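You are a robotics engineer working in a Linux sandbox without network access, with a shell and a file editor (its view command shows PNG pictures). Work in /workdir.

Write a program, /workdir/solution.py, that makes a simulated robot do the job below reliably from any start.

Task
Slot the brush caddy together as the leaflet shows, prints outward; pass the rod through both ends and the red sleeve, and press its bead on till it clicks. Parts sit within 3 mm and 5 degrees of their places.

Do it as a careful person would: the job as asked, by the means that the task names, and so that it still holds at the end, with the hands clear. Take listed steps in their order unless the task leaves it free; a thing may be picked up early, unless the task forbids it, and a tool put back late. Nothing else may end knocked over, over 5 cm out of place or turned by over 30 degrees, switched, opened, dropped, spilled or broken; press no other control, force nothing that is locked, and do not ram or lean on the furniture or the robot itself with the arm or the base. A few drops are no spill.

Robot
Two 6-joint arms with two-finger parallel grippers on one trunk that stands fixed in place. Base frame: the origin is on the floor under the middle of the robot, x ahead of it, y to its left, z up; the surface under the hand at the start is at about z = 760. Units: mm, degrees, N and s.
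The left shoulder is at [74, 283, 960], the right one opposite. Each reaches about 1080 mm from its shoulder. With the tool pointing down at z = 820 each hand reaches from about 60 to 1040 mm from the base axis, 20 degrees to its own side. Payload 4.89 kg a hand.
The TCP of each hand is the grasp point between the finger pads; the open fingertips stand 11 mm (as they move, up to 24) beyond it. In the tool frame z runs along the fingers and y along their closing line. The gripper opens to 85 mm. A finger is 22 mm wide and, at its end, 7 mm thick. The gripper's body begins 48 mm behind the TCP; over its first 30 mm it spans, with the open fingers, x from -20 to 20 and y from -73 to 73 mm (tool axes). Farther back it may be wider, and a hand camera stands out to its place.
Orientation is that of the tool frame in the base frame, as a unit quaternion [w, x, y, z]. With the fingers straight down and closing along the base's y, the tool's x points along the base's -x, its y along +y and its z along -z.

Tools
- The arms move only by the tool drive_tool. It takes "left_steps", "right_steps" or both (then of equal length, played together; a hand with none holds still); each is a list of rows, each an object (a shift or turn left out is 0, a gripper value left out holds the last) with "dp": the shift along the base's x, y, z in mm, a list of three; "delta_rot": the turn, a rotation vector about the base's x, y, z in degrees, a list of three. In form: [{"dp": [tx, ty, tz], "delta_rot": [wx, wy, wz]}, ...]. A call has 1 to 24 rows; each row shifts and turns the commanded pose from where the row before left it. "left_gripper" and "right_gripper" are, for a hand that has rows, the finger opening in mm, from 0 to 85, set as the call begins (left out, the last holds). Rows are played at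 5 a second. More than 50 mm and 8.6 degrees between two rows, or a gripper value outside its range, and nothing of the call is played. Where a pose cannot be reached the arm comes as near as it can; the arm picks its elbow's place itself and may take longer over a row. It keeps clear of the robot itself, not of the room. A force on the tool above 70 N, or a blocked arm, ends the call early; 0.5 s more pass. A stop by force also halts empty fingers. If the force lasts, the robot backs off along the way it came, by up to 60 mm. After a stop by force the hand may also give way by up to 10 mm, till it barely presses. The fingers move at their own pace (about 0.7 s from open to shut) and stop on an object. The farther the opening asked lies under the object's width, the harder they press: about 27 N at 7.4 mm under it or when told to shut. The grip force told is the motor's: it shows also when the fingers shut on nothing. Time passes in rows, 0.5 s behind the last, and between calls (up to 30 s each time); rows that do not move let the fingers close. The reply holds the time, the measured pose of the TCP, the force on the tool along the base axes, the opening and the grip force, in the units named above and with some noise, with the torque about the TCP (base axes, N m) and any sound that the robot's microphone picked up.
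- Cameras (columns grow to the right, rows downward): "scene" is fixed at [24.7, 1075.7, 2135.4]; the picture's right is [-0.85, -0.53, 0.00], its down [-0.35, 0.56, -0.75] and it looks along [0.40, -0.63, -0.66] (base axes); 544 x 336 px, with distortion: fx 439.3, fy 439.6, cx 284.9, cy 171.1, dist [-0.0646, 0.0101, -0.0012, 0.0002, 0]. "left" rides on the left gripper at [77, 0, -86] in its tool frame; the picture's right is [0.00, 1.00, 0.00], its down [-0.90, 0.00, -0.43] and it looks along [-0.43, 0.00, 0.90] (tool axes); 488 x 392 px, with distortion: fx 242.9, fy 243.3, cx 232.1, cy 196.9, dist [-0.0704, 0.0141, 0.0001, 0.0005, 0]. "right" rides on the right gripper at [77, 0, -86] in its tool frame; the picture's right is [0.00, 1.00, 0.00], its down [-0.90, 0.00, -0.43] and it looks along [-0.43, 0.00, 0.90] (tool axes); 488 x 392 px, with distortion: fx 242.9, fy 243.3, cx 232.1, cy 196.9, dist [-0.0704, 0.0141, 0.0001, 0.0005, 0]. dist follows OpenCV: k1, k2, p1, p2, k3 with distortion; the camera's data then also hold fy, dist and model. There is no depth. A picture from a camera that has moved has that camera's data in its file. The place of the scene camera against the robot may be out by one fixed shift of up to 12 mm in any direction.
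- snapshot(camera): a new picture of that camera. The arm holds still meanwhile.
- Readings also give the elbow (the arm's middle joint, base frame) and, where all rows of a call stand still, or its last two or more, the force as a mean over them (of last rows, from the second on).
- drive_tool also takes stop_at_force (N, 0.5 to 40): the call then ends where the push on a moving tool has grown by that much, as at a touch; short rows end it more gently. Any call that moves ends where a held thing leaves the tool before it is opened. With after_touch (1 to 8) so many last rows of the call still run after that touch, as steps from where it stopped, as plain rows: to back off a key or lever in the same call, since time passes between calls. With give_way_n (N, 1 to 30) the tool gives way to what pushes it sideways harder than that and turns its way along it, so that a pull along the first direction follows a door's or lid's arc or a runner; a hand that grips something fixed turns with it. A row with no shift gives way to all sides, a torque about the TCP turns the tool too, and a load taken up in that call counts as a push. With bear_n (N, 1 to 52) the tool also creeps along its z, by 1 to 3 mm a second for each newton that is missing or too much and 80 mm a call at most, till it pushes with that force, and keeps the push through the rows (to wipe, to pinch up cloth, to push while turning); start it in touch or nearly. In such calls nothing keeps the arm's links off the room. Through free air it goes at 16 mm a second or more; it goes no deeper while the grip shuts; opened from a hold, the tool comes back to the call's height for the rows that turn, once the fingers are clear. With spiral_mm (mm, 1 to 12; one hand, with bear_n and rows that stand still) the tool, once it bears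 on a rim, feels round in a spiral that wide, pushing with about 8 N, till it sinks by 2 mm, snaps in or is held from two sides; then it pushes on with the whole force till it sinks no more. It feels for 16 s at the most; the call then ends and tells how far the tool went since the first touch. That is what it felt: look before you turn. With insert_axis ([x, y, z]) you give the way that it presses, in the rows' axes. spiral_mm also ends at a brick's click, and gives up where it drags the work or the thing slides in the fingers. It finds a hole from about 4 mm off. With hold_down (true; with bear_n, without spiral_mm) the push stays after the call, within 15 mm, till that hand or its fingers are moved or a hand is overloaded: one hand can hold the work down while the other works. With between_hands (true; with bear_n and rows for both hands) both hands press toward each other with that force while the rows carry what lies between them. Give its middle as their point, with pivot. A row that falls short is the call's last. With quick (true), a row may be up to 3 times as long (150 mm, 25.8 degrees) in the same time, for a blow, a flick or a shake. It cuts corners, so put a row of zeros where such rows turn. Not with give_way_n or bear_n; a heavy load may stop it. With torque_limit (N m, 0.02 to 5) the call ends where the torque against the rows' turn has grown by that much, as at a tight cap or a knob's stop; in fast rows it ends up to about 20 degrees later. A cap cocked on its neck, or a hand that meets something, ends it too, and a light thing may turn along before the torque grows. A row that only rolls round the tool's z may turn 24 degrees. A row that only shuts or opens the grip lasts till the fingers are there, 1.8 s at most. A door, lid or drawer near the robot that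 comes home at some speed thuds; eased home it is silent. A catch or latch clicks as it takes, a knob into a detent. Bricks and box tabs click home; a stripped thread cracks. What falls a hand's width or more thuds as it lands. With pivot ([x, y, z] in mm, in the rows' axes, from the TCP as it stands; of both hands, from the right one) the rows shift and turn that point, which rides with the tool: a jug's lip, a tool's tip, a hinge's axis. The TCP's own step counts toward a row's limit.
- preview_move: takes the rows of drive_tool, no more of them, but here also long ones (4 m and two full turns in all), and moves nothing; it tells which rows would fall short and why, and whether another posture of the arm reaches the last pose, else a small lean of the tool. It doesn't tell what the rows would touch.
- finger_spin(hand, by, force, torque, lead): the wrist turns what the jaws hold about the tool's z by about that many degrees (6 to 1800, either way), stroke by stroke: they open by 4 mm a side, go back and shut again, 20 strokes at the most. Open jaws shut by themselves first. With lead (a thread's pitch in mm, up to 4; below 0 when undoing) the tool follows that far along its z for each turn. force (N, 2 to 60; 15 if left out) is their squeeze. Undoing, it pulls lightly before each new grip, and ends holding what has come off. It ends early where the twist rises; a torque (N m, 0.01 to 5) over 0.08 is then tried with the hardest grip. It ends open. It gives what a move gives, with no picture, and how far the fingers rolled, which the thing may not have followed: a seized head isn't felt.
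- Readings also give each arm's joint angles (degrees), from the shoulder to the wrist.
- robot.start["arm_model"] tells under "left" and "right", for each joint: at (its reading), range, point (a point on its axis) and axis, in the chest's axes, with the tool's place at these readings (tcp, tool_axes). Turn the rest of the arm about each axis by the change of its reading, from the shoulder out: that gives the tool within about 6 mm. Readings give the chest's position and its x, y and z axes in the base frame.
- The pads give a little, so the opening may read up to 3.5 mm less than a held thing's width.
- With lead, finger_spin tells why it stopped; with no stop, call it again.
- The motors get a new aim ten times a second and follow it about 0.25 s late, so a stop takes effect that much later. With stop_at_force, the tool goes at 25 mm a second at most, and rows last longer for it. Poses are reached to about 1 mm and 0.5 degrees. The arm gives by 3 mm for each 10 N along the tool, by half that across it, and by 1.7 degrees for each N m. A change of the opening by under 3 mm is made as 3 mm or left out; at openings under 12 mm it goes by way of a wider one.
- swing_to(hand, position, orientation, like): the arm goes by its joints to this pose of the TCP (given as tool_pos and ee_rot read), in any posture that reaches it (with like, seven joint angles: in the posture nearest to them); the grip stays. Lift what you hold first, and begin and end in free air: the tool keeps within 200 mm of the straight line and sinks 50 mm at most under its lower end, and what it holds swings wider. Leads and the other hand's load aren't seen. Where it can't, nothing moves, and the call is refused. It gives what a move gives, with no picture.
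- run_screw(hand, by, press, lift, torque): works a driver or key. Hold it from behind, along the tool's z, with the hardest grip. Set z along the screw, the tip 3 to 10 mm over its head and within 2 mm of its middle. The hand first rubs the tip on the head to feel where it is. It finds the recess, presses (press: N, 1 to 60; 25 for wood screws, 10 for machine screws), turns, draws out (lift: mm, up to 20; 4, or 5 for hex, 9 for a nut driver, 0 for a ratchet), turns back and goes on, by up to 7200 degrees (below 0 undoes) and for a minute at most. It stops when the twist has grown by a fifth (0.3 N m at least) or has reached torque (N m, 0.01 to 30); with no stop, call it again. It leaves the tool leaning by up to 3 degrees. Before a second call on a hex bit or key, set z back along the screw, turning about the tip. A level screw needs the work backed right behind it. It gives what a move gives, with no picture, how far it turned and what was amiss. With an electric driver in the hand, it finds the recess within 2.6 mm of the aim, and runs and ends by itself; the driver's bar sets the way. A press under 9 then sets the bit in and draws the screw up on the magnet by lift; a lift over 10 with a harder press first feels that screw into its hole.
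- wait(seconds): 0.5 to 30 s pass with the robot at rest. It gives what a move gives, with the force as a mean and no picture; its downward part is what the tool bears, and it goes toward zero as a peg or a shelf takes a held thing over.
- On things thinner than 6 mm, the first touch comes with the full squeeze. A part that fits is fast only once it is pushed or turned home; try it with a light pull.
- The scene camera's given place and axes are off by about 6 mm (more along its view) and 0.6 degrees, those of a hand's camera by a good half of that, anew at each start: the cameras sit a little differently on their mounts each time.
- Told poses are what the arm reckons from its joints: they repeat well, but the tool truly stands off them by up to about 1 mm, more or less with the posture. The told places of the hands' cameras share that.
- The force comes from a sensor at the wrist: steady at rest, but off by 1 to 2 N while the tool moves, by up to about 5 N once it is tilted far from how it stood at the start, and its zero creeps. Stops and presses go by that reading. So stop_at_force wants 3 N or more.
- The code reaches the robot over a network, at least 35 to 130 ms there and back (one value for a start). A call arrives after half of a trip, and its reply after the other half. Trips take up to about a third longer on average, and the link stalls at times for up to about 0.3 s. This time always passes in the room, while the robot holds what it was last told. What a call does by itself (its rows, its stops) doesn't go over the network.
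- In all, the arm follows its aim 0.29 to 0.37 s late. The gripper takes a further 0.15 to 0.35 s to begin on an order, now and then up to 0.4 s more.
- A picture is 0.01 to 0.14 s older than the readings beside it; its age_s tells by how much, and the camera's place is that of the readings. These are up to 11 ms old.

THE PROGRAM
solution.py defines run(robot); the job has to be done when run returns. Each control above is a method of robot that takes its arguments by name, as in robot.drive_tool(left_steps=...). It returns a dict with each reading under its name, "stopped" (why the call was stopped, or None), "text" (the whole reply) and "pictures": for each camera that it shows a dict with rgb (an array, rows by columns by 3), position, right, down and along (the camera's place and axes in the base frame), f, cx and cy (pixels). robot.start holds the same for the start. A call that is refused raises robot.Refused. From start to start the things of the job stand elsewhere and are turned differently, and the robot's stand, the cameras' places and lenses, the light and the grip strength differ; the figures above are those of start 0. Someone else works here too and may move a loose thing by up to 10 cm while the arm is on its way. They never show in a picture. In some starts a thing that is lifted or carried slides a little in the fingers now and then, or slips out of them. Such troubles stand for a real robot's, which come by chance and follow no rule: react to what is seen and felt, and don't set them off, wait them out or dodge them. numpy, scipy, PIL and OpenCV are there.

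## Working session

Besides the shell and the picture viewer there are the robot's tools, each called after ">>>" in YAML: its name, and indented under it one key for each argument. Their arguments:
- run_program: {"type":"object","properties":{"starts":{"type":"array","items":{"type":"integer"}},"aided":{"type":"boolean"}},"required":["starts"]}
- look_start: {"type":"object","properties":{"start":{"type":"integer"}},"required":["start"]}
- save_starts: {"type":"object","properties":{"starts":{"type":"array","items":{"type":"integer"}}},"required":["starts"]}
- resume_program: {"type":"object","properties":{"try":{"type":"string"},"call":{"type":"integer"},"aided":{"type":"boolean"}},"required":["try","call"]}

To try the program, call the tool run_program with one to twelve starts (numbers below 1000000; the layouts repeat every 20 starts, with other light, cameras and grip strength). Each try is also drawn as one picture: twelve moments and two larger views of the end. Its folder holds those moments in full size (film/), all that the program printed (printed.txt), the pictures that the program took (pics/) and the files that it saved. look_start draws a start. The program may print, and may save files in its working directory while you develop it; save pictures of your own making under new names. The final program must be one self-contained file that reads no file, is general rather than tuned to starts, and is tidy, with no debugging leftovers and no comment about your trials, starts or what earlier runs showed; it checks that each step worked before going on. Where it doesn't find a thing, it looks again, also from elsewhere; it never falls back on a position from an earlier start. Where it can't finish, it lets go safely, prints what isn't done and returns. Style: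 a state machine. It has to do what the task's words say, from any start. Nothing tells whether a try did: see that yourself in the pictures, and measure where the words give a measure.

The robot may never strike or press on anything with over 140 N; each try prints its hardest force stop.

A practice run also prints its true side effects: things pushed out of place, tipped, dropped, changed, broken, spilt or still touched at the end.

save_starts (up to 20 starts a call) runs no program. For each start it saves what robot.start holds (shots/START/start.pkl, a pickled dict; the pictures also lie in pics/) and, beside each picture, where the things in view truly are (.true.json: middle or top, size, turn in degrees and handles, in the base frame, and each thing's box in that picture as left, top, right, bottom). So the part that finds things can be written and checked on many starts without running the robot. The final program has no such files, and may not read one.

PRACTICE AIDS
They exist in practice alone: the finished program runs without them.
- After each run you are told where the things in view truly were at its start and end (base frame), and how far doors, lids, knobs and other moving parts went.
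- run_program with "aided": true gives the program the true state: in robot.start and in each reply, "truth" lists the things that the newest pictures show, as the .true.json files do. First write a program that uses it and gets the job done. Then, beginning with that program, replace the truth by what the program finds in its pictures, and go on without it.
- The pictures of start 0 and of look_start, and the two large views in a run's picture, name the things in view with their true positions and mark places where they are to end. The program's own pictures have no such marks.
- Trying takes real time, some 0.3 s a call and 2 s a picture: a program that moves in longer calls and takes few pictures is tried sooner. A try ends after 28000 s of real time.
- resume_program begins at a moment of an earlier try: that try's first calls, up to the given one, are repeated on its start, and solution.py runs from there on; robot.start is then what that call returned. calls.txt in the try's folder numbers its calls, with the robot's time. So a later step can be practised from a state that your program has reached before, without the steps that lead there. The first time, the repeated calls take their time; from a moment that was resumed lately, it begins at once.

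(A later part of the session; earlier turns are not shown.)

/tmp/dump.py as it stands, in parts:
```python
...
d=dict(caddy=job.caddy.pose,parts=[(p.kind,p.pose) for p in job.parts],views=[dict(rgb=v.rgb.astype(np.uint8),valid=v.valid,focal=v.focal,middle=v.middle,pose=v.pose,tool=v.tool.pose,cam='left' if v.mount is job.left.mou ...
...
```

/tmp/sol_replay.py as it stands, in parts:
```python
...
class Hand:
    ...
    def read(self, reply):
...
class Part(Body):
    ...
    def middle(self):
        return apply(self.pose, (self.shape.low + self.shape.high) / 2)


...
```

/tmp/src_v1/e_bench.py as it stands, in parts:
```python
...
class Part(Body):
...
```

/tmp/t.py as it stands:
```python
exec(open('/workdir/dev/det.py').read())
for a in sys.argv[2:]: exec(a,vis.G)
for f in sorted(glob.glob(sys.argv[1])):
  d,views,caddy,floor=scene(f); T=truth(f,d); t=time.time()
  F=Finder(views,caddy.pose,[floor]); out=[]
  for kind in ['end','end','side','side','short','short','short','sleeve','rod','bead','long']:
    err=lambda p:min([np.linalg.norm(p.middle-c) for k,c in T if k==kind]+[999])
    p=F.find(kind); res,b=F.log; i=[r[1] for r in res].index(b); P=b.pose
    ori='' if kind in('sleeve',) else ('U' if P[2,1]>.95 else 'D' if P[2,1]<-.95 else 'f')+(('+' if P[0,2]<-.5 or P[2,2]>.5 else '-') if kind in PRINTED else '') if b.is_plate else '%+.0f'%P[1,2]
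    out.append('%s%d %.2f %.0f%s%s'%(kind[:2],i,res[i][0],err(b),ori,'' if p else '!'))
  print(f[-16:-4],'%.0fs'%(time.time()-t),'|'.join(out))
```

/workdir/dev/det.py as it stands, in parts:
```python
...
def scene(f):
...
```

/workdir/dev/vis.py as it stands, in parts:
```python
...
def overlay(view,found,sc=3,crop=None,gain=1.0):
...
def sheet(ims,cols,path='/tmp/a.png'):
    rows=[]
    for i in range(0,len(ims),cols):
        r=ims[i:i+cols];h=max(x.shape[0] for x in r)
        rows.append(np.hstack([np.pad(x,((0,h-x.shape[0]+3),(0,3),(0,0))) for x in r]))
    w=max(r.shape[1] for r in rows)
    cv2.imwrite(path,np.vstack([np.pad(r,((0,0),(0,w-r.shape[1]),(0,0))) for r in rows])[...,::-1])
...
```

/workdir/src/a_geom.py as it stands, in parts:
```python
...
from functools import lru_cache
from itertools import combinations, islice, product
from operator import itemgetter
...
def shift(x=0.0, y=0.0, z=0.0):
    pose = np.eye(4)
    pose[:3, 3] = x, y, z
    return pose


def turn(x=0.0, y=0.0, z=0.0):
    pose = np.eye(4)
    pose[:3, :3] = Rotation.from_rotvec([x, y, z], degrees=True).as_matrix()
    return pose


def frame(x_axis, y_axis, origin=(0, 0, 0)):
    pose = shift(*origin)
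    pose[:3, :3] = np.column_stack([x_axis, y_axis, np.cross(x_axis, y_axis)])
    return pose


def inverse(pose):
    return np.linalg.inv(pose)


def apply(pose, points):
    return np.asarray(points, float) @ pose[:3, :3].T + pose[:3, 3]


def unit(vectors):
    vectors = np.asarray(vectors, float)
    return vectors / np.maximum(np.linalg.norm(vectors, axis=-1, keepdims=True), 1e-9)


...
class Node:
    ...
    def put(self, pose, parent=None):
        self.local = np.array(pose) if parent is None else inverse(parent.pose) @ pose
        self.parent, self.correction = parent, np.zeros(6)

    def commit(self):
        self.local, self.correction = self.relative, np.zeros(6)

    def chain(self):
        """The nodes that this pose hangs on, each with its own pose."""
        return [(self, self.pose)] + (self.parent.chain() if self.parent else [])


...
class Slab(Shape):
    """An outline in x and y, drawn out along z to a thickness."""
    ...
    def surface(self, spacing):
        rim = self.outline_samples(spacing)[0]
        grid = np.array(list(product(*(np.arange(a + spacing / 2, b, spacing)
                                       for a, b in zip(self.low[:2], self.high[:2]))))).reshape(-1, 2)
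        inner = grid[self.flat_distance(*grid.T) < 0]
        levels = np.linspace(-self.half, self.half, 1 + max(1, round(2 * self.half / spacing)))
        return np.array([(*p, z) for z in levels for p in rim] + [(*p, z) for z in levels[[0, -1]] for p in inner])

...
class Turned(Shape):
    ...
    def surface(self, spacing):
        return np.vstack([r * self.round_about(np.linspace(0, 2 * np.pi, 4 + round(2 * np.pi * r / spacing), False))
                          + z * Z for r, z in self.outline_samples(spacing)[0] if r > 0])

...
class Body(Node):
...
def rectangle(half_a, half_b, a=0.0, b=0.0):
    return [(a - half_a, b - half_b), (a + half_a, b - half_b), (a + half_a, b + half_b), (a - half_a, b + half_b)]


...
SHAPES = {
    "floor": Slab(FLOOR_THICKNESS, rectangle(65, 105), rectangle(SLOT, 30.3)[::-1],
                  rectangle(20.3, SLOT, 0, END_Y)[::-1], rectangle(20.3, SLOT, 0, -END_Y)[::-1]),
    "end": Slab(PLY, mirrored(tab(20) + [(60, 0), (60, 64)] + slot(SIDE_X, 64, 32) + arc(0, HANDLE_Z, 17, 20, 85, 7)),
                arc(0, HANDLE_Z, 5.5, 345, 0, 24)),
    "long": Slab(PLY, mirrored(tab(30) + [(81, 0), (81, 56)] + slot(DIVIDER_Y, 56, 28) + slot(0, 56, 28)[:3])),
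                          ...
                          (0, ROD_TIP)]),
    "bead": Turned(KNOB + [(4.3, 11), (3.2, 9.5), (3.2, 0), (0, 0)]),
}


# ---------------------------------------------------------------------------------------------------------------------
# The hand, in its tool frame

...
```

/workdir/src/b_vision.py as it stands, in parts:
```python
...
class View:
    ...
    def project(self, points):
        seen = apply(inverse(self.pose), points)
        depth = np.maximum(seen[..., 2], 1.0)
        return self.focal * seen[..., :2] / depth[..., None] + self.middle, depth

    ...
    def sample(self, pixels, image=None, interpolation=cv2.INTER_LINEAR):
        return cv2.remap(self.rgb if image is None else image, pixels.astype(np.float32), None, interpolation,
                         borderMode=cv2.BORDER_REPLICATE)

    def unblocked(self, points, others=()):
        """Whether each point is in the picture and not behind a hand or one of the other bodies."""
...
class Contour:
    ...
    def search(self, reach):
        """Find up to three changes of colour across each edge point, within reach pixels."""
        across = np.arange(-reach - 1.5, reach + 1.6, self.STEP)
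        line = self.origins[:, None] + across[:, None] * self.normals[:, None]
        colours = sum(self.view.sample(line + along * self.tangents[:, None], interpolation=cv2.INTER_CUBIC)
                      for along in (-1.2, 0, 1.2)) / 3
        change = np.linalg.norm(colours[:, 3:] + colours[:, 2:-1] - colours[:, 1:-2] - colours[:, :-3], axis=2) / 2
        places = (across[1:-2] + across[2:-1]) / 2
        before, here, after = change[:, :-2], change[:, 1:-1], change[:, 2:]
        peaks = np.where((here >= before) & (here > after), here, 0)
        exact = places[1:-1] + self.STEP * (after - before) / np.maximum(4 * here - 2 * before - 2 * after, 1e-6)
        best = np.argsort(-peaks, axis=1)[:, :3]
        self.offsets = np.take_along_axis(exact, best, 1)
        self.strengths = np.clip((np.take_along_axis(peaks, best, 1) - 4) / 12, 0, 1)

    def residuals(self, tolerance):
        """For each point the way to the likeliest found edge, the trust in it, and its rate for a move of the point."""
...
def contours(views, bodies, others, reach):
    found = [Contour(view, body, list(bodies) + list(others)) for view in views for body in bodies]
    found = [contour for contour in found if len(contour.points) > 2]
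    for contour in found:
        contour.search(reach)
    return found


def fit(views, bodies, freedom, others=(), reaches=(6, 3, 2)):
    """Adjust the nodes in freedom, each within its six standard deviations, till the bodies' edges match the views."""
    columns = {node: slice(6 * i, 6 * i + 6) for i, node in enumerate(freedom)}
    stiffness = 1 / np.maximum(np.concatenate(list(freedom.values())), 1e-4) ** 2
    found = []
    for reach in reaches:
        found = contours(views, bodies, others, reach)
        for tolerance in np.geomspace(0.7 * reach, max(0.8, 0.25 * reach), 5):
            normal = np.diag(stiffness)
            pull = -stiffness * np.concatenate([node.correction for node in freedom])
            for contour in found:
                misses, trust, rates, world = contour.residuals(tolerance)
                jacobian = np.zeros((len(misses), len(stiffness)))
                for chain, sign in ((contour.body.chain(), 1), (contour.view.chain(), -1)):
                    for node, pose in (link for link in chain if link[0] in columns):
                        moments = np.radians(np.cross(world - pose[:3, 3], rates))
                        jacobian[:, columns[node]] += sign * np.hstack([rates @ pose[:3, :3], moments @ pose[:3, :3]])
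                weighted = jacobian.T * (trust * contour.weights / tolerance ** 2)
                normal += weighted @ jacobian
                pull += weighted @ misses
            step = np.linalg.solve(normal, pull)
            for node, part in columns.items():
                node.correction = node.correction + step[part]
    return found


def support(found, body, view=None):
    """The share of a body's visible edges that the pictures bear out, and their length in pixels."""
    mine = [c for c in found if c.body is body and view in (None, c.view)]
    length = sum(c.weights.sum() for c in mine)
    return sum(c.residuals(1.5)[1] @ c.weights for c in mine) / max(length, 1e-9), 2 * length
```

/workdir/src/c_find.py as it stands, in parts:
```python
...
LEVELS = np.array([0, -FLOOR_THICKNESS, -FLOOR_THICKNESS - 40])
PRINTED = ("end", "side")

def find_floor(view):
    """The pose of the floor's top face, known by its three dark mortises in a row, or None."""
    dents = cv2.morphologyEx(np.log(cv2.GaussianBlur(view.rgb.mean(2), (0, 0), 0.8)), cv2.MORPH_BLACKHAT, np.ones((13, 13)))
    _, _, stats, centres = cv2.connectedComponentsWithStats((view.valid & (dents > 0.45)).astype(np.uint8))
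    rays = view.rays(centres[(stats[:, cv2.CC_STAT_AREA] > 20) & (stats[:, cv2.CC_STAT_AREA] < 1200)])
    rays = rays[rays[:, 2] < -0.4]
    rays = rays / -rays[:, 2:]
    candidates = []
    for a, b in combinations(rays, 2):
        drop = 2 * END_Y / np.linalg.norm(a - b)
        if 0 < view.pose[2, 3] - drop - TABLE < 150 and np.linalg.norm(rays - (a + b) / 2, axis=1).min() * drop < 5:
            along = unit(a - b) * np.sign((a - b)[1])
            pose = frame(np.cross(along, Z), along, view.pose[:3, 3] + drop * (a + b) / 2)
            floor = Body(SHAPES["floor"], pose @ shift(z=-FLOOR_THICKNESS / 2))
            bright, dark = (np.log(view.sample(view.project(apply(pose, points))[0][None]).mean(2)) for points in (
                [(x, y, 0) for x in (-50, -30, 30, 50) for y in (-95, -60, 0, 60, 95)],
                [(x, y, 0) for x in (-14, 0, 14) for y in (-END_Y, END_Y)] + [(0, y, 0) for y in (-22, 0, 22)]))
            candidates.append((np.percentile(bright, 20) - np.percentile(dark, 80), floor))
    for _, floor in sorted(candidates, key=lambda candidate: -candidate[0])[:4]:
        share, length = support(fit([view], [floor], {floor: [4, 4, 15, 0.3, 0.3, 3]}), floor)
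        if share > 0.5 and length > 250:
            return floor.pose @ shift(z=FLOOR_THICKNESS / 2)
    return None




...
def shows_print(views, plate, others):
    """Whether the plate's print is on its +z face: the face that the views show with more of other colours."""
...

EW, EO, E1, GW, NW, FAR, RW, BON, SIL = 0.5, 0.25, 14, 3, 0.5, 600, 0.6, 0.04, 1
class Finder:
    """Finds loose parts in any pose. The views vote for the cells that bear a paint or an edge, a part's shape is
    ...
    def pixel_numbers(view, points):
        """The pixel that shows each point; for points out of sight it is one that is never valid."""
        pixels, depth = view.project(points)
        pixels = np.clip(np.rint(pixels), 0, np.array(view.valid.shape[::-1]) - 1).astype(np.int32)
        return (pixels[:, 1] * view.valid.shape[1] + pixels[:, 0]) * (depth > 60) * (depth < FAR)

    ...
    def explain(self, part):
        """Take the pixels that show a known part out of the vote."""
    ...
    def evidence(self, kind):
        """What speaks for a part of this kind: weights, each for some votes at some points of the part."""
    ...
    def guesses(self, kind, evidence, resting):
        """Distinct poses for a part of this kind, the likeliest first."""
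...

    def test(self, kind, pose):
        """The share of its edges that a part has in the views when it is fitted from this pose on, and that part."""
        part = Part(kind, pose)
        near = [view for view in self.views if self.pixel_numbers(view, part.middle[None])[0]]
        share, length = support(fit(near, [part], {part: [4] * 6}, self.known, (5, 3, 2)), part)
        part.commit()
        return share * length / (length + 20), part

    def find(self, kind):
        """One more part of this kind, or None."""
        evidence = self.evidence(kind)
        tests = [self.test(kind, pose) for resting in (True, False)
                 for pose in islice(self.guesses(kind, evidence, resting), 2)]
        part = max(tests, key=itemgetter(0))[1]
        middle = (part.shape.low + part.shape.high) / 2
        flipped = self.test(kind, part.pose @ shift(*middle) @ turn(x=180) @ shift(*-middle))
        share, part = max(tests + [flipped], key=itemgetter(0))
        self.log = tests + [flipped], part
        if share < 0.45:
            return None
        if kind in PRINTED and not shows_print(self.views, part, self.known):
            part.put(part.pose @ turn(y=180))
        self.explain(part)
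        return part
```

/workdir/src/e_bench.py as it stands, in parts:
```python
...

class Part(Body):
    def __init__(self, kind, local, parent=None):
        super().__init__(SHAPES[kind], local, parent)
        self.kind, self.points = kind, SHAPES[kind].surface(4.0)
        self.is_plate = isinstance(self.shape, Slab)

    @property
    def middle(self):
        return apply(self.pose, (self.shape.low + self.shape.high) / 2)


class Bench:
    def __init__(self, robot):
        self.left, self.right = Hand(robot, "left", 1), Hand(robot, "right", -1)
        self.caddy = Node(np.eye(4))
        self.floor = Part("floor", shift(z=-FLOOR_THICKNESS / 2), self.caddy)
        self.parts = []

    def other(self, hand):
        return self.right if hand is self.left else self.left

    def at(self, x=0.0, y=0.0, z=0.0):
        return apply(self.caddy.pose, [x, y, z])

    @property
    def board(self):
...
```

```bash
cd /workdir; cat > /tmp/t4.py <<'E'
exec(open('/workdir/dev/det.py').read())
f=sys.argv[1]; d,views,caddy,floor=scene(f)
F=Finder(views,caddy.pose,[floor]); ims=[]
for kind in sys.argv[2].split(','):
    ev=F.evidence(kind); ref=[p for k,p in d['parts'] if k==kind]
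    def show(P):
        r=min(ref,key=lambda r:np.linalg.norm(r[:3,3]-P[:3,3])); return '%s n%s up%s'%((P[:3,3]-r[:3,3]).round(1),P[:3,2].round(2),P[:3,1].round(2))
    R=[]
    for rest in (True,False):
        for pose in islice(F.guesses(kind,ev,rest),2):
            s,p=F.test(kind,pose); R.append((s,p)); print(kind,rest,show(pose),'-> %.2f'%s,show(p.pose))
    for r in ref: print('   ref %.2f'%F.test(kind,r)[0])
    p=max(R,key=itemgetter(0))[1]; F.explain(p)
near=[v for v in views if F.pixel_numbers(v,p.middle[None])[0]]
fo=contours(near,[p],F.known,3)
vis.sheet([vis.overlay(v,fo,sc=3,crop=15,gain=1.3) for v in near if any(c.view is v for c in fo)][:10],5)
E
python /tmp/t4.py runs/014_start12/det.pkl end,end,short,short,short,side,side
```

```text
end True [ 2.9  1.8 -0.8] n[-1.   -0.05 -0.  ] up[-0. -0.  1.] -> 0.55 [ 3.6 -0.8 -0.4] n[-1.   -0.05 -0.02] up[-0.03  0.02  1.  ]
end True [-130.5  -63.3    3. ] n[-0. -0.  1.] up[0.97 0.22 0.  ] -> 0.34 [-130.   -64.6    3.3] n[-0.02 -0.    1.  ] up[0.97 0.22 0.02]
end False [-60.5 -91.8  10.8] n[-0.05  0.21 -0.98] up[-0.56  0.8   0.2 ] -> 0.84 [-58.6 -90.3   7.8] n[-0.05  0.2  -0.98] up[-0.58  0.79  0.19]
end False [ 0.2 -0.5  2.4] n[1.   0.06 0.01] up[-0.01 -0.01  1.  ] -> 0.75 [-0.4 -0.3  0.1] n[1. 0. 0.] up[-0.  0.  1.]
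   ref 0.75
end True [ 3.   1.7 -0.8] n[1.   0.05 0.  ] up[-0. -0.  1.] -> 0.57 [ 3.6 -0.8 -0.5] n[1.   0.05 0.02] up[-0.02  0.02  1.  ]
end True [-0.8 -1.4 93.1] n[-1.   -0.04 -0.  ] up[ 0.  0. -1.] -> 0.40 [-0.5 -0.7 92.7] n[-1. -0. -0.] up[ 0.    0.01 -1.  ]
end False [ -3.  -44.1  68.2] n[ 1.   -0.05  0.06] up[ 0.07  0.91 -0.4 ] -> 0.40 [ -2.6 -43.5  67.7] n[ 1.   -0.03  0.06] up[ 0.05  0.92 -0.38]
end False [ 7.1 20.3 16.4] n[ 0.98 -0.09  0.19] up[-0.19 -0.78  0.6 ] -> 0.38 [ 5.7 21.1 17.4] n[ 0.98 -0.08  0.19] up[-0.18 -0.78  0.6 ]
   ref 0.76
short True [1.4 0.2 0. ] n[-1.   -0.03 -0.  ] up[-0. -0.  1.] -> 0.73 [0.  0.2 0.2] n[-1.  0. -0.] up[-0. -0.  1.]
short True [ 1.   1.1 -1.2] n[1.   0.04 0.  ] up[-0. -0.  1.] -> 0.76 [-0.1 -0.2 -1. ] n[1.   0.   0.01] up[-0.01  0.    1.  ]
short False [ 1.6 -1.3  0.7] n[-1.   -0.01 -0.09] up[-0.09  0.01  1.  ] -> 0.73 [0.  0.2 0.2] n[-1.  0. -0.] up[-0. -0.  1.]
short False [ -35.5 -131.4   39.3] n[ 0.96 -0.18 -0.2 ] up[ 0.18  0.98 -0.02] -> 0.88 [ -34.7 -132.    40. ] n[ 0.97 -0.15 -0.19] up[0.15 0.99 0.  ]
   ref 0.77
   ref 0.73
short True [2.2 0.2 0. ] n[-1.   -0.05 -0.  ] up[-0. -0.  1.] -> 0.76 [0.1 0.3 0.2] n[-1.  0. -0.] up[-0. -0.  1.]
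short True [ 1.8  2.2 10.8] n[1.   0.02 0.  ] up[-0. -0.  1.] -> 0.55 [-0.8  0.1  8.4] n[ 1.    0.01 -0.08] up[ 0.08 -0.    1.  ]
short False [3.6 1.3 1. ] n[ 1.   -0.    0.07] up[-0.07  0.01  1.  ] -> 0.70 [5.2 0.6 0.4] n[ 1.   -0.    0.09] up[-0.09 -0.    1.  ]
short False [ 3.2 -2.4  2.6] n[ 0.99 -0.05  0.12] up[-0.12 -0.    0.99] -> 0.76 [ 2.8  0.2 -0.8] n[ 1.   -0.    0.06] up[-0.06 -0.    1.  ]
   ref 0.77
   ref 0.76
short True [2.1 0.2 0. ] n[-1.   -0.05 -0.  ] up[-0. -0.  1.] -> 0.80 [0.  0.3 0.2] n[-1.  0. -0.] up[-0. -0.  1.]
short False [3.5 2.3 3.4] n[-1.   -0.   -0.07] up[-0.07 -0.01  1.  ] -> 0.73 [5.  0.6 0.4] n[-1.    0.   -0.09] up[-0.09 -0.01  1.  ]
short False [  4.  -13.4  -4.2] n[-0.99  0.12 -0.07] up[-0.04  0.26  0.96] -> 0.59 [ 4.7 -8.6 -1.8] n[-1.    0.07 -0.07] up[-0.06  0.17  0.98]
   ref 0.79
   ref 0.80
side True [ 3.2 -0.3  0.1] n[1.   0.01 0.  ] up[-0. -0.  1.] -> 0.64 [ 2.1  1.2 -3.9] n[1.   0.03 0.01] up[-0.01 -0.04  1.  ]
side True [  2.6 -21.9  64.1] n[ 1.   -0.02  0.  ] up[ 0.  0. -1.] -> 0.39 [  3.4 -21.5  58.5] n[ 1.   -0.02  0.01] up[ 0.01  0.04 -1.  ]
side False [ 1.3 -0.1  3.3] n[ 1.   -0.01 -0.  ] up[ 0. -0.  1.] -> 0.56 [-1.4  0.8  2.5] n[ 1.   -0.   -0.01] up[ 0.01 -0.03  1.  ]
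side False [-9.9 -1.3 48.3] n[ 0.21  0.01 -0.98] up[0.98 0.   0.21] -> 0.55 [-7.6 -0.2 43. ] n[ 0.28 -0.   -0.96] up[ 0.96 -0.    0.28]
   ref 0.72
   ref 0.75
side True [ 5.2 -2.2 -0.4] n[-1.    0.02 -0.  ] up[-0. -0.  1.] -> 0.52 [ 4.7 -2.2 -0.2] n[-1.    0.    0.02] up[0.02 0.   1.  ]
side True [  3.5 -18.5  63.6] n[ 1.   -0.04  0.  ] up[ 0.  0. -1.] -> 0.43 [  2.5 -20.1  64.7] n[ 1.   -0.05  0.01] up[ 0.01  0.02 -1.  ]
side False [ 5.4 -3.2  4. ] n[ 1.   -0.02  0.07] up[-0.07 -0.    1.  ] -> 0.73 [ 4.7 -1.1 -0.2] n[ 1.   -0.    0.07] up[-0.07  0.    1.  ]
side False [-5.4 -4.7 75.7] n[ 1.   -0.01  0.09] up[ 0.09  0.14 -0.99] -> 0.46 [-7.1 -5.2 75.2] n[ 0.99 -0.02  0.12] up[ 0.12  0.13 -0.98]
   ref 0.72
   ref 0.75
```

View /tmp/a.png

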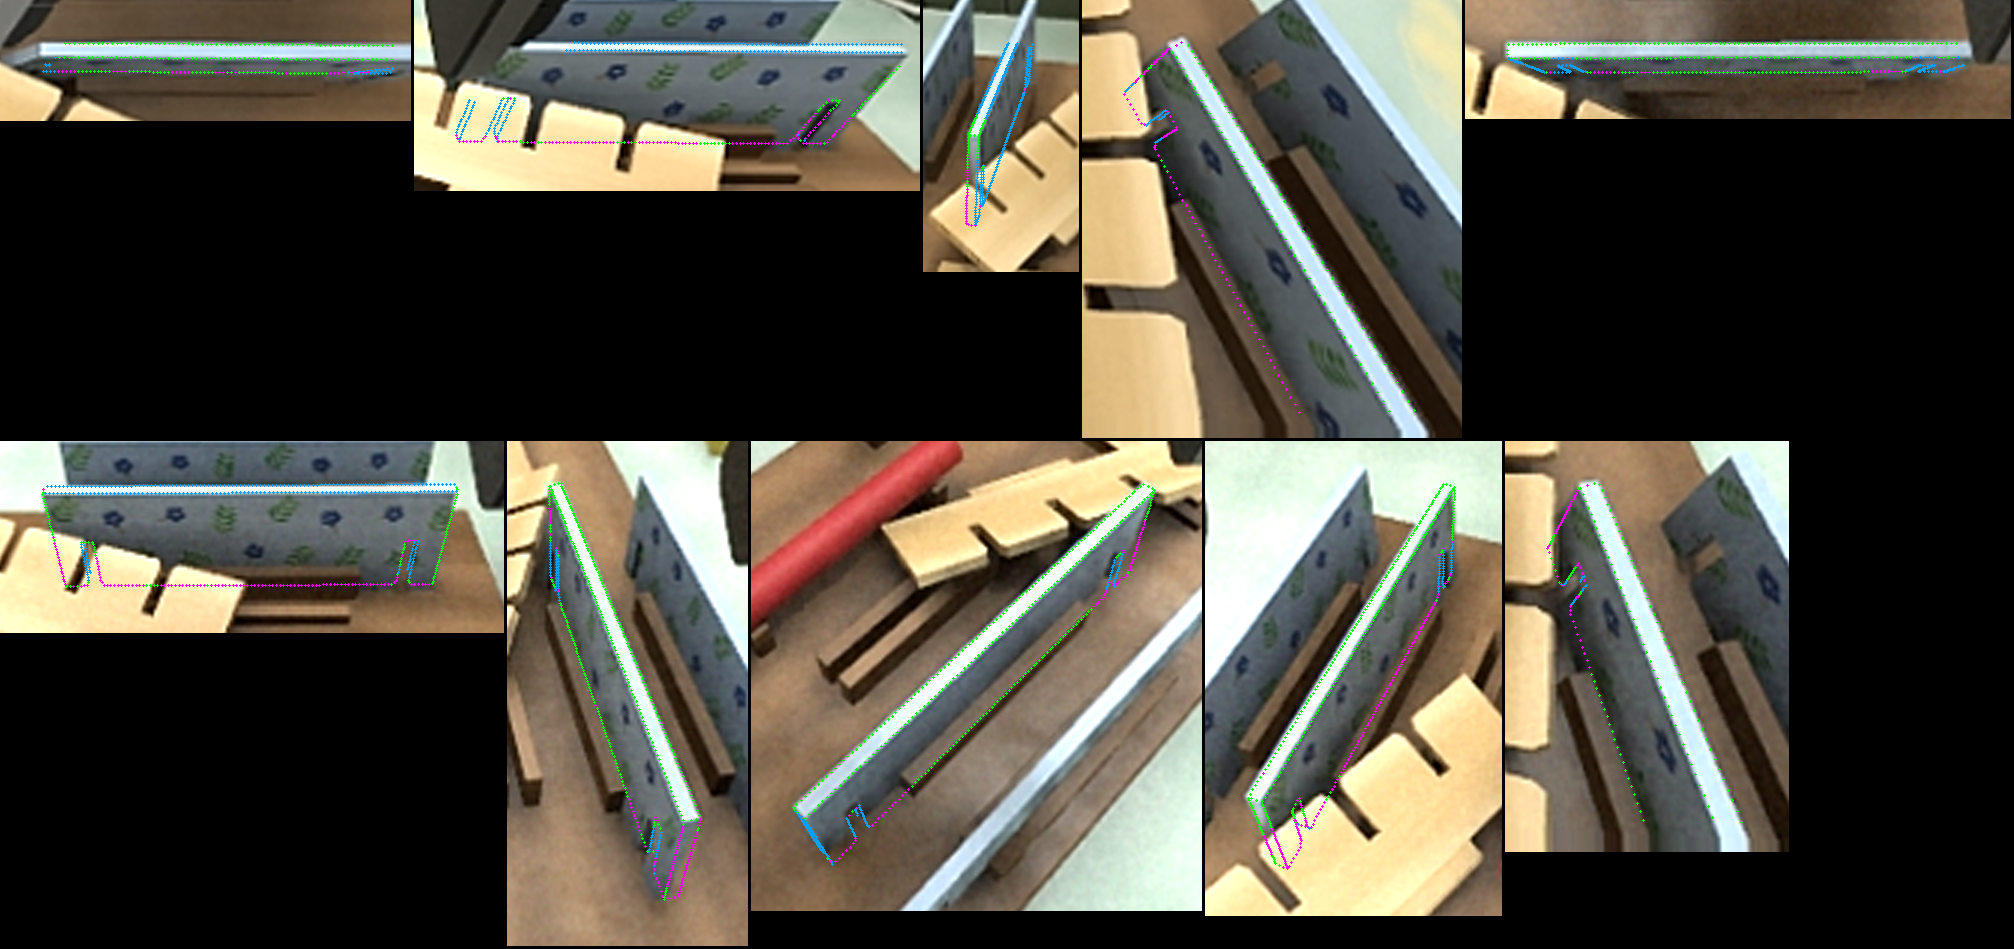

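```bash
cd /workdir; python - <<'E'
s=open('src/c_find.py').read()
a=s.index('    def test(self')
s=s[:a]+'''    def test(self, kind, pose):
        """The share of its edges that a part has in the views when it is fitted from this pose on, and that part."""
        part = Part(kind, pose)
        near = [view for view in self.views if self.pixel_numbers(view, part.middle[None])[0]]
        others = self.known + part.racks(self.caddy[2, 3] + LEVELS[1])
        share, length = support(fit(near, [part], {part: [4, 4, 4, 1.5, 1.5, 1.5]}, others, (5, 3, 2)), part)
        part.commit()
        return share * length / (length + 20), part

    def find(self, kind):
        """One more part of this kind, or None."""
        evidence, tests = self.evidence(kind), []
        for pose in chain.from_iterable(islice(self.guesses(kind, evidence, resting), 2) for resting in (True, False)):
            tests.append(self.test(kind, pose))
            if tests[-1][0] > 0.75:
                break
        middle = (SHAPES[kind].low + SHAPES[kind].high) / 2
        for change in (shift(z=4), shift(z=-4), shift(*middle) @ turn(x=180) @ shift(*-middle)):
            tests.append(self.test(kind, max(tests, key=itemgetter(0))[1].pose @ change))
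        share, part = max(tests, key=itemgetter(0))
        self.log = tests, part
        if share < 0.5:
            return None
        if kind in PRINTED and not shows_print(self.views, part, self.known):
            part.put(part.pose @ turn(y=180))
        self.explain(part)
        return part
'''
s=s.replace('def find_floor(view):','''class Part(Body):
    def __init__(self, kind, local, parent=None):
        super().__init__(SHAPES[kind], local, parent)
        self.kind, self.points = kind, surface_of(kind)
        self.is_plate = isinstance(self.shape, Slab)

    @property
    def middle(self):
        return apply(self.pose, (self.shape.low + self.shape.high) / 2)

    def racks(self, board):
        """The rack that would hold this part, if it stands on the board's level as a racked one does."""
        pose, foot = self.pose, apply(self.pose, self.points)[:, 2].min() - board
        if abs(pose[2, 2]) > 0.15 or abs(foot - (0 if self.is_plate else 14)) > 6:
            return []
        along = unit(np.cross(pose[:3, 2], Z) if self.is_plate else pose[:3, 2] * [1, 1, 0])
        return [Body(RACKS[self.kind], frame(along, Z, (*self.middle[:2], board)))]


@lru_cache(maxsize=None)
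def surface_of(kind):
    return SHAPES[kind].surface(4.0)


def find_floor(view):''')
open('src/c_find.py','w').write(s)
s=open('src/e_bench.py').read()
a=s.index('class Part'); b=s.index('class Bench')
open('src/e_bench.py','w').write(s[:a]+s[b:])
s=open('src/a_geom.py').read()
s=s.replace("import combinations, islice","import chain, combinations, islice")
s=s.replace('''(0, 0)]),
}
''','''(0, 0)]),
}
RACKS = {kind: Slab(width, rectangle(length / 2, height / 2, 0, height / 2)) for kind, (length, width, height) in {
    "end": (80, 22, 24), "long": (100, 22, 20), "side": (120, 22, 16), "short": (60, 22, 20),
    "sleeve": (122, 30, 20), "rod": (150, 22, 20), "bead": (12, 30, 20)}.items()}
''')
open('src/a_geom.py','w').write(s)
s=open('src/b_vision.py').read()
s=s.replace("for chain, sign in","for links, sign in").replace("for link in chain if","for link in links if")
open('src/b_vision.py','w').write(s)
E
sed -i 's/i=\[r\[1\] for r in res\].index(b)/i=[r[1] for r in res].index(b); fl=res[-1][0]-max(r[0] for r in res[:-1])/; s/out.append(.%s%d %.2f %.0f%s%s.%(kind\[:2\],i,res\[i\]\[0\],err(b),ori,/out.append("%s%d %.2f %.0f%s%s%s"%(kind[:2],i,res[i][0],err(b),ori,"%+.0f"%(100*fl) if kind in("side","short","bead") else "",/' /tmp/t.py
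export OMP_NUM_THREADS=1 OPENBLAS_NUM_THREADS=1; python /tmp/t.py '/tmp/det/013_start[0-4]*.pkl' > /tmp/o1 & python /tmp/t.py 'runs/014*/det.pkl'; wait; echo; cat /tmp/o1
```

```text
4_start1/det 28s en1 0.77 1U+|en2 0.75 1U+|si1 0.84 0U+-6|si5 0.75 0f+-10|sh0 0.78 1U-10|sh0 0.79 1U-7|sh0 0.75 1U-5|sl3 0.81 0|ro2 0.78 2+1|be3 0.60 1-0-1|lo0 0.81 1U
_start12/det 29s en4 0.84 1f-|en0 0.62 2U+|si0 0.72 4U+-5|si6 0.64 4U++9|sh0 0.82 1U-9|sh2 0.88 1f-3|sh1 0.86 1U-8|sl3 0.86 0|ro5 0.52 999+1|be3 0.55 2+0-14|lo3 0.86 0f
_start16/det 29s en0 0.66 2U+|en2 0.76 1f+|si0 0.72 1U+-5|si6 0.50 23U++1!|sh0 0.84 1U-7|sh6 0.82 1U+7|sh1 0.84 1U-10|sl5 0.69 1|ro3 0.69 1+1|be4 0.67 2-0+2|lo2 0.80 2f
4_start3/det 23s en1 0.74 2U+|en0 0.59 2U+|si0 0.77 0U+-7|si2 0.83 1f--11|sh0 0.81 1U-6|sh3 0.80 1U-8|sh0 0.81 1U-9|sl2 0.75 1|ro0 0.68 1+1|be4 0.52 0+0+2|lo0 0.83 0U
4_start5/det 28s en2 0.73 1U+|en0 0.74 1U+|si2 0.82 1f+-8|si0 0.76 1U+-6|sh1 0.85 1f-8|sh1 0.77 1U-8|sh5 0.83 1U+11|sl3 0.78 1|ro4 0.71 2+1|be3 0.68 1-1-3|lo1 0.56 42U
4_start8/det 27s en0 0.59 3U+|en5 0.69 1f+|si1 0.88 0f+-9|si2 0.86 1U+-7|sh6 0.81 0U+8|sh1 0.78 0U-6|sh1 0.82 0U-11|sl3 0.85 1|ro1 0.78 1+1|be4 0.72 4+0+0|lo0 0.89 1f

t/013_start0 24s en1 0.67 1U+|en0 0.66 0U+|si2 0.59 4U+-3|si6 0.80 0U++6|sh5 0.48 1U-8!|sh0 0.48 1U-8!|sh5 0.48 1U-9!|sl1 0.78 0|ro1 0.90 0+1|be2 0.70 0-1-7|lo0 0.81 0U
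/013_start10 23s en0 0.64 3U+|en1 0.63 4U+|si0 0.70 0U+-4|si6 0.81 0U++7|sh1 0.65 1U-4|sh1 0.80 1U-2|sh0 0.53 1U-9|sl1 0.86 0|ro0 0.91 0+1|be3 0.78 0-1-7|lo4 0.84 0U
/013_start13 20s en1 0.77 0U+|en1 0.64 3U+|si3 0.70 0U+-5|si6 0.79 0U++7|sh0 0.49 0U-9!|sh3 0.48 0U-9!|sh0 0.49 0U-9!|sl4 0.73 0|ro0 0.91 0+1|be4 0.51 1-1+1|lo1 0.51 42U
/013_start17 17s en5 0.55 1U+|en0 0.76 0U+|si0 0.71 1U+-4|si3 0.84 0U++9|sh4 0.43 29U-2!|sh6 0.47 2U+8!|sh3 0.41 21f-1!|sl0 0.82 0|ro0 0.91 0+1|be0 0.58 2+0-1|lo0 0.83 0U
t/013_start2 19s en0 0.57 0U+|en0 0.76 0U+|si0 0.67 0U+-4|si6 0.77 1U++7|sh5 0.49 1U-9!|sh5 0.49 1U-9!|sh0 0.50 0U-9|sl1 0.76 0|ro2 0.90 0+1|be2 0.56 2+0-1|lo1 0.49 42U!
t/013_start3 19s en0 0.76 0U+|en0 0.66 0U+|si6 0.55 15U++2|si5 0.79 1U+-8|sh0 0.52 1U-9|sh0 0.60 1U-2|sh0 0.59 8U-7|sl2 0.72 0|ro2 0.90 0+1|be2 0.57 1-0-5|lo0 0.79 0U
t/013_start4 22s en1 0.62 0U+|en2 0.71 1U+|si0 0.70 1U+-2|si6 0.82 0U++21|sh1 0.52 1U-7|sh0 0.62 1U-3|sh1 0.71 14U-3|sl2 0.84 0|ro1 0.90 0+1|be4 0.61 2+0+1|lo2 0.67 5U
```

```bash
cd /workdir; python - <<'E'
s=open('src/b_vision.py').read()
s=s.replace('''"""Find up to three changes''','''"""Find the strongest changes''').replace("best = np.argsort(-peaks, axis=1)[:, :3]","best = np.argsort(-peaks, axis=1)[:, :3 + int(reach) // 5]")
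s=s.replace('''def fit(views''','''def leverage(rates, points, pose):
    """The rates for moves of points, turned into rates for the shifts and turns of a pose that carries them."""
    return np.hstack([rates @ pose[:3, :3], np.radians(np.cross(points - pose[:3, 3], rates)) @ pose[:3, :3]])


def hunt(views, body, deviations, others=()):
    """Bring a body near to where its edges match best, by random trials that reach farther than a fit does."""
    found = contours(views, [body], others, 12)
    if not found:
        return
    rng, pivot = np.random.default_rng(), shift(*(body.shape.low + body.shape.high) / 2)
    levers = np.vstack([leverage(*contour.residuals(1)[2:], body.pose @ pivot) for contour in found])
    offsets, worth = (np.vstack(column) for column in zip(*((c.offsets, c.strengths * c.weights[:, None]) for c in found)))
    places = np.linspace(-15, 15, 61)
    steps = np.zeros((1, 6))
    for spread in np.geomspace(1, 0.08, 12):
        table = (worth[:, None] * np.exp(-((offsets[:, None] - places[:, None]) / (1 + spread)) ** 2)).max(2)
        trials = np.vstack([steps, rng.choice(steps, 500) + spread * rng.normal(size=(500, 6)) * (rng.random((500, 6)) < 0.7)])
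        columns = np.clip(np.rint(2 * (trials * deviations) @ levers.T + 30), 0, 60).astype(int)
        scores = table[np.arange(len(table)), columns].sum(1) * (1 - 0.002 * np.sum(trials ** 2, 1))
        steps = trials[np.argsort(-scores)[:25]]
    step = steps[0] * deviations
    body.put(body.pose @ pivot @ shift(*step[:3]) @ turn(*step[3:]) @ inverse(pivot), body.parent)


def fit(views''')
s=s.replace('''                        moments = np.radians(np.cross(world - pose[:3, 3], rates))
                        jacobian[:, columns[node]] += sign * np.hstack([rates @ pose[:3, :3], moments @ pose[:3, :3]])
''','''                        jacobian[:, columns[node]] += sign * leverage(rates, world, pose)
''')
open('src/b_vision.py','w').write(s)
s=open('src/c_find.py').read()
s=s.replace('''        others = self.known + part.racks(self.caddy[2, 3] + LEVELS[1])
        share, length = support(fit(near, [part], {part: [4, 4, 4, 1.5, 1.5, 1.5]}, others, (5, 3, 2)), part)
''','''        board = self.caddy[2, 3] + LEVELS[1]
        hunt(near, part, [4, 4, 4, 3, 3, 3], self.known + part.racks(board))
        share, length = support(fit(near, [part], {part: [3] * 6}, self.known + part.racks(board), (3, 2)), part)
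''')
a=s.index("        evidence, tests = self"); b=s.index("        self.log")
s=s[:a]+'''        evidence, tests = self.evidence(kind), []
        for pose in islice(chain(*zip(self.guesses(kind, evidence, True), self.guesses(kind, evidence, False))), 8):
            part = Part(kind, pose)
            tests.append(self.test(kind, pose @ toward_hole(self.views, part, self.known) if kind == "bead" else pose))
            if tests[-1][0] > 0.7:
                break
        if kind in ("side", "short", "long"):
            middle = (SHAPES[kind].low + SHAPES[kind].high) / 2
            tests.append(self.test(kind, max(tests, key=itemgetter(0))[1].pose @ shift(*middle) @ turn(x=180) @ shift(*-middle)))
        share, part = max(tests, key=itemgetter(0))
'''+s[b:]
s=s.replace('''EW, EO, E1''','''def toward_hole(views, bead, others):
    """The turn that points a bead's z at the dark spot of its hole."""
    ways = unit(np.random.default_rng().normal(size=(1500, 3)))
    mouths, darkness, weight = apply(bead.pose, 10 * ways), 0, 0.5
    for view in views:
        eye = apply(inverse(bead.pose), view.pose[:3, 3])
        size = 2 * round(6 * view.focal / np.linalg.norm(eye)) + 1
        dents = cv2.morphologyEx(np.log(cv2.GaussianBlur(view.rgb[..., 2], (0, 0), 0.7)), cv2.MORPH_BLACKHAT, np.ones((size, size)))
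        facing = np.maximum(ways @ unit(eye) - 0.45, 0) * view.unblocked(mouths, others) * (size / 9) ** 2
        darkness, weight = darkness + facing * view.sample(view.project(mouths)[0][None], dents)[0], weight + facing
    way = ways[np.argmax(darkness / weight)]
    global DARK; DARK = np.max(darkness / weight), np.median(darkness / weight)
    across = unit(np.cross(way, ways.mean(0)))
    return frame(across, np.cross(way, across))


EW, EO, E1''')
open('src/c_find.py','w').write(s)
E
sed -i 's/fl=res\[-1\]\[0\]-max(r\[0\] for r in res\[:-1\])/fl=res[-1][0]-max(r[0] for r in res[:-1] or res)/; s/if kind in("side","short","bead") else ""/if kind in("side","short") else " %.2f,%.2f,%.2f"%(P[1,2],*vis.G["DARK"]) if kind=="bead" else ""/' /tmp/t.py
export OMP_NUM_THREADS=1 OPENBLAS_NUM_THREADS=1; python /tmp/t.py '/tmp/det/013_start[0-4]*.pkl' > /tmp/o1 & python /tmp/t.py 'runs/014*/det.pkl'; wait; echo; cat /tmp/o1
```

```text
4_start1/det 40s en0 0.74 1U+|en0 0.77 1U+|si0 0.75 0f+-10|si0 0.84 0U+-7|sh1 0.78 1U-10|sh0 0.80 1U-8|sh0 0.75 1U-5|sl0 0.81 0|ro0 0.78 2+1|be0 0.77 1-1 -1.00,0.26,0.00|lo0 0.81 1U
_start12/det 32s en0 0.83 1U+|en0 0.85 1f-|si0 0.81 1U+-6|si0 0.83 1U+-8|sh0 0.82 1U-9|sh0 0.85 1U-8|sh1 0.88 1f-3|sl0 0.86 0|ro2 0.54 999+1|be2 0.53 2-1 -0.95,0.23,0.00|lo1 0.86 0f
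_start16/det 41s en0 0.77 1U+|en0 0.75 1f+|si0 0.72 1U+-5|si1 0.77 1U++7|sh0 0.84 1U-7|sh1 0.82 1U+9|sh0 0.82 1U-8|sl1 0.70 1|ro7 0.65 2+1|be0 0.75 1-1 -1.00,0.25,0.00|lo0 0.80 2f
4_start3/det 45s en0 0.74 1U+|en0 0.74 2U+|si0 0.78 0U+-7|si0 0.82 1f--11|sh0 0.81 1U-6|sh1 0.80 1U+10|sh0 0.80 1U-8|sl0 0.76 1|ro1 0.68 1+1|be0 0.63 2-1 -0.79,0.32,0.00|lo0 0.83 0U
4_start5/det 36s en0 0.73 1U+|en0 0.74 1U+|si0 0.82 1f+-8|si0 0.76 1U+-6|sh0 0.84 1f-8|sh1 0.81 1U+11|sh0 0.77 1U-8|sl0 0.78 1|ro0 0.71 2+1|be0 0.74 1-1 -1.00,0.21,0.00|lo0 0.79 1U
4_start8/det 47s en0 0.78 1U+|en1 0.81 1f+|si0 0.88 0f+-9|si0 0.86 1U+-7|sh1 0.81 0U+10|sh1 0.81 0U+8|sh0 0.77 0U-6|sl0 0.85 1|ro0 0.78 1+1|be0 0.89 1-0 -0.10,0.81,0.02|lo0 0.88 1f

t/013_start0 38s en1 0.77 0U+|en0 0.66 0U+|si1 0.68 0U+-1|si1 0.80 0U++6|sh4 0.60 1U-4|sh8 0.57 375f+5|sh8 0.55 375f+1|sl0 0.77 0|ro0 0.90 0+1|be0 0.77 0-1 -1.00,0.38,0.00|lo0 0.81 0U
/013_start10 35s en0 0.80 0U+|en0 0.72 0U+|si0 0.70 0U+-4|si1 0.81 0U++7|sh2 0.65 1U-4|sh2 0.80 1U-3|sh0 0.54 0U-10|sl0 0.86 0|ro0 0.91 0+1|be0 0.80 0-1 -1.00,0.23,0.00|lo0 0.84 0U
/013_start13 34s en2 0.77 0U+|en0 0.69 0U+|si0 0.70 0U+-4|si1 0.79 0U++7|sh4 0.57 0U-4|sh2 0.71 1U-3|sh8 0.56 375f+4|sl0 0.74 0|ro0 0.91 0+1|be0 0.73 0-1 -1.00,0.36,0.00|lo0 0.79 0U
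/013_start17 38s en0 0.78 0U+|en1 0.69 0U+|si0 0.70 1U+-3|si1 0.84 0U++8|sh6 0.61 1U-2|sh8 0.55 376f+3|sh8 0.74 373f+7|sl0 0.81 0|ro0 0.91 0+1|be0 0.78 0-1 -1.00,0.70,0.00|lo0 0.83 0U
t/013_start2 43s en1 0.76 0U+|en0 0.67 0U+|si0 0.68 0U+-5|si8 0.77 1U++7|sh4 0.59 1U-5|sh1 0.52 3U-11|sh2 0.70 1U-3|sl0 0.80 0|ro0 0.90 0+1|be0 0.76 0-1 -1.00,0.45,0.00|lo0 0.79 0U
t/013_start3 38s en0 0.76 0U+|en0 0.66 0U+|si0 0.69 0U+-5|si1 0.79 1U++7|sh0 0.53 1U-10|sh0 0.60 0U-3|sh0 0.76 0U-2|sl0 0.72 0|ro0 0.90 0+1|be0 0.77 0-1 -1.00,0.54,0.00|lo0 0.79 0U
t/013_start4 34s en1 0.79 0U+|en0 0.71 0U+|si0 0.71 1U+-4|si1 0.82 0U++8|sh4 0.62 1U-3|sh0 0.53 0U-9|sh0 0.80 1U-2|sl0 0.86 0|ro0 0.90 0+1|be0 0.80 0-1 -1.00,0.39,0.00|lo0 0.83 0U
```

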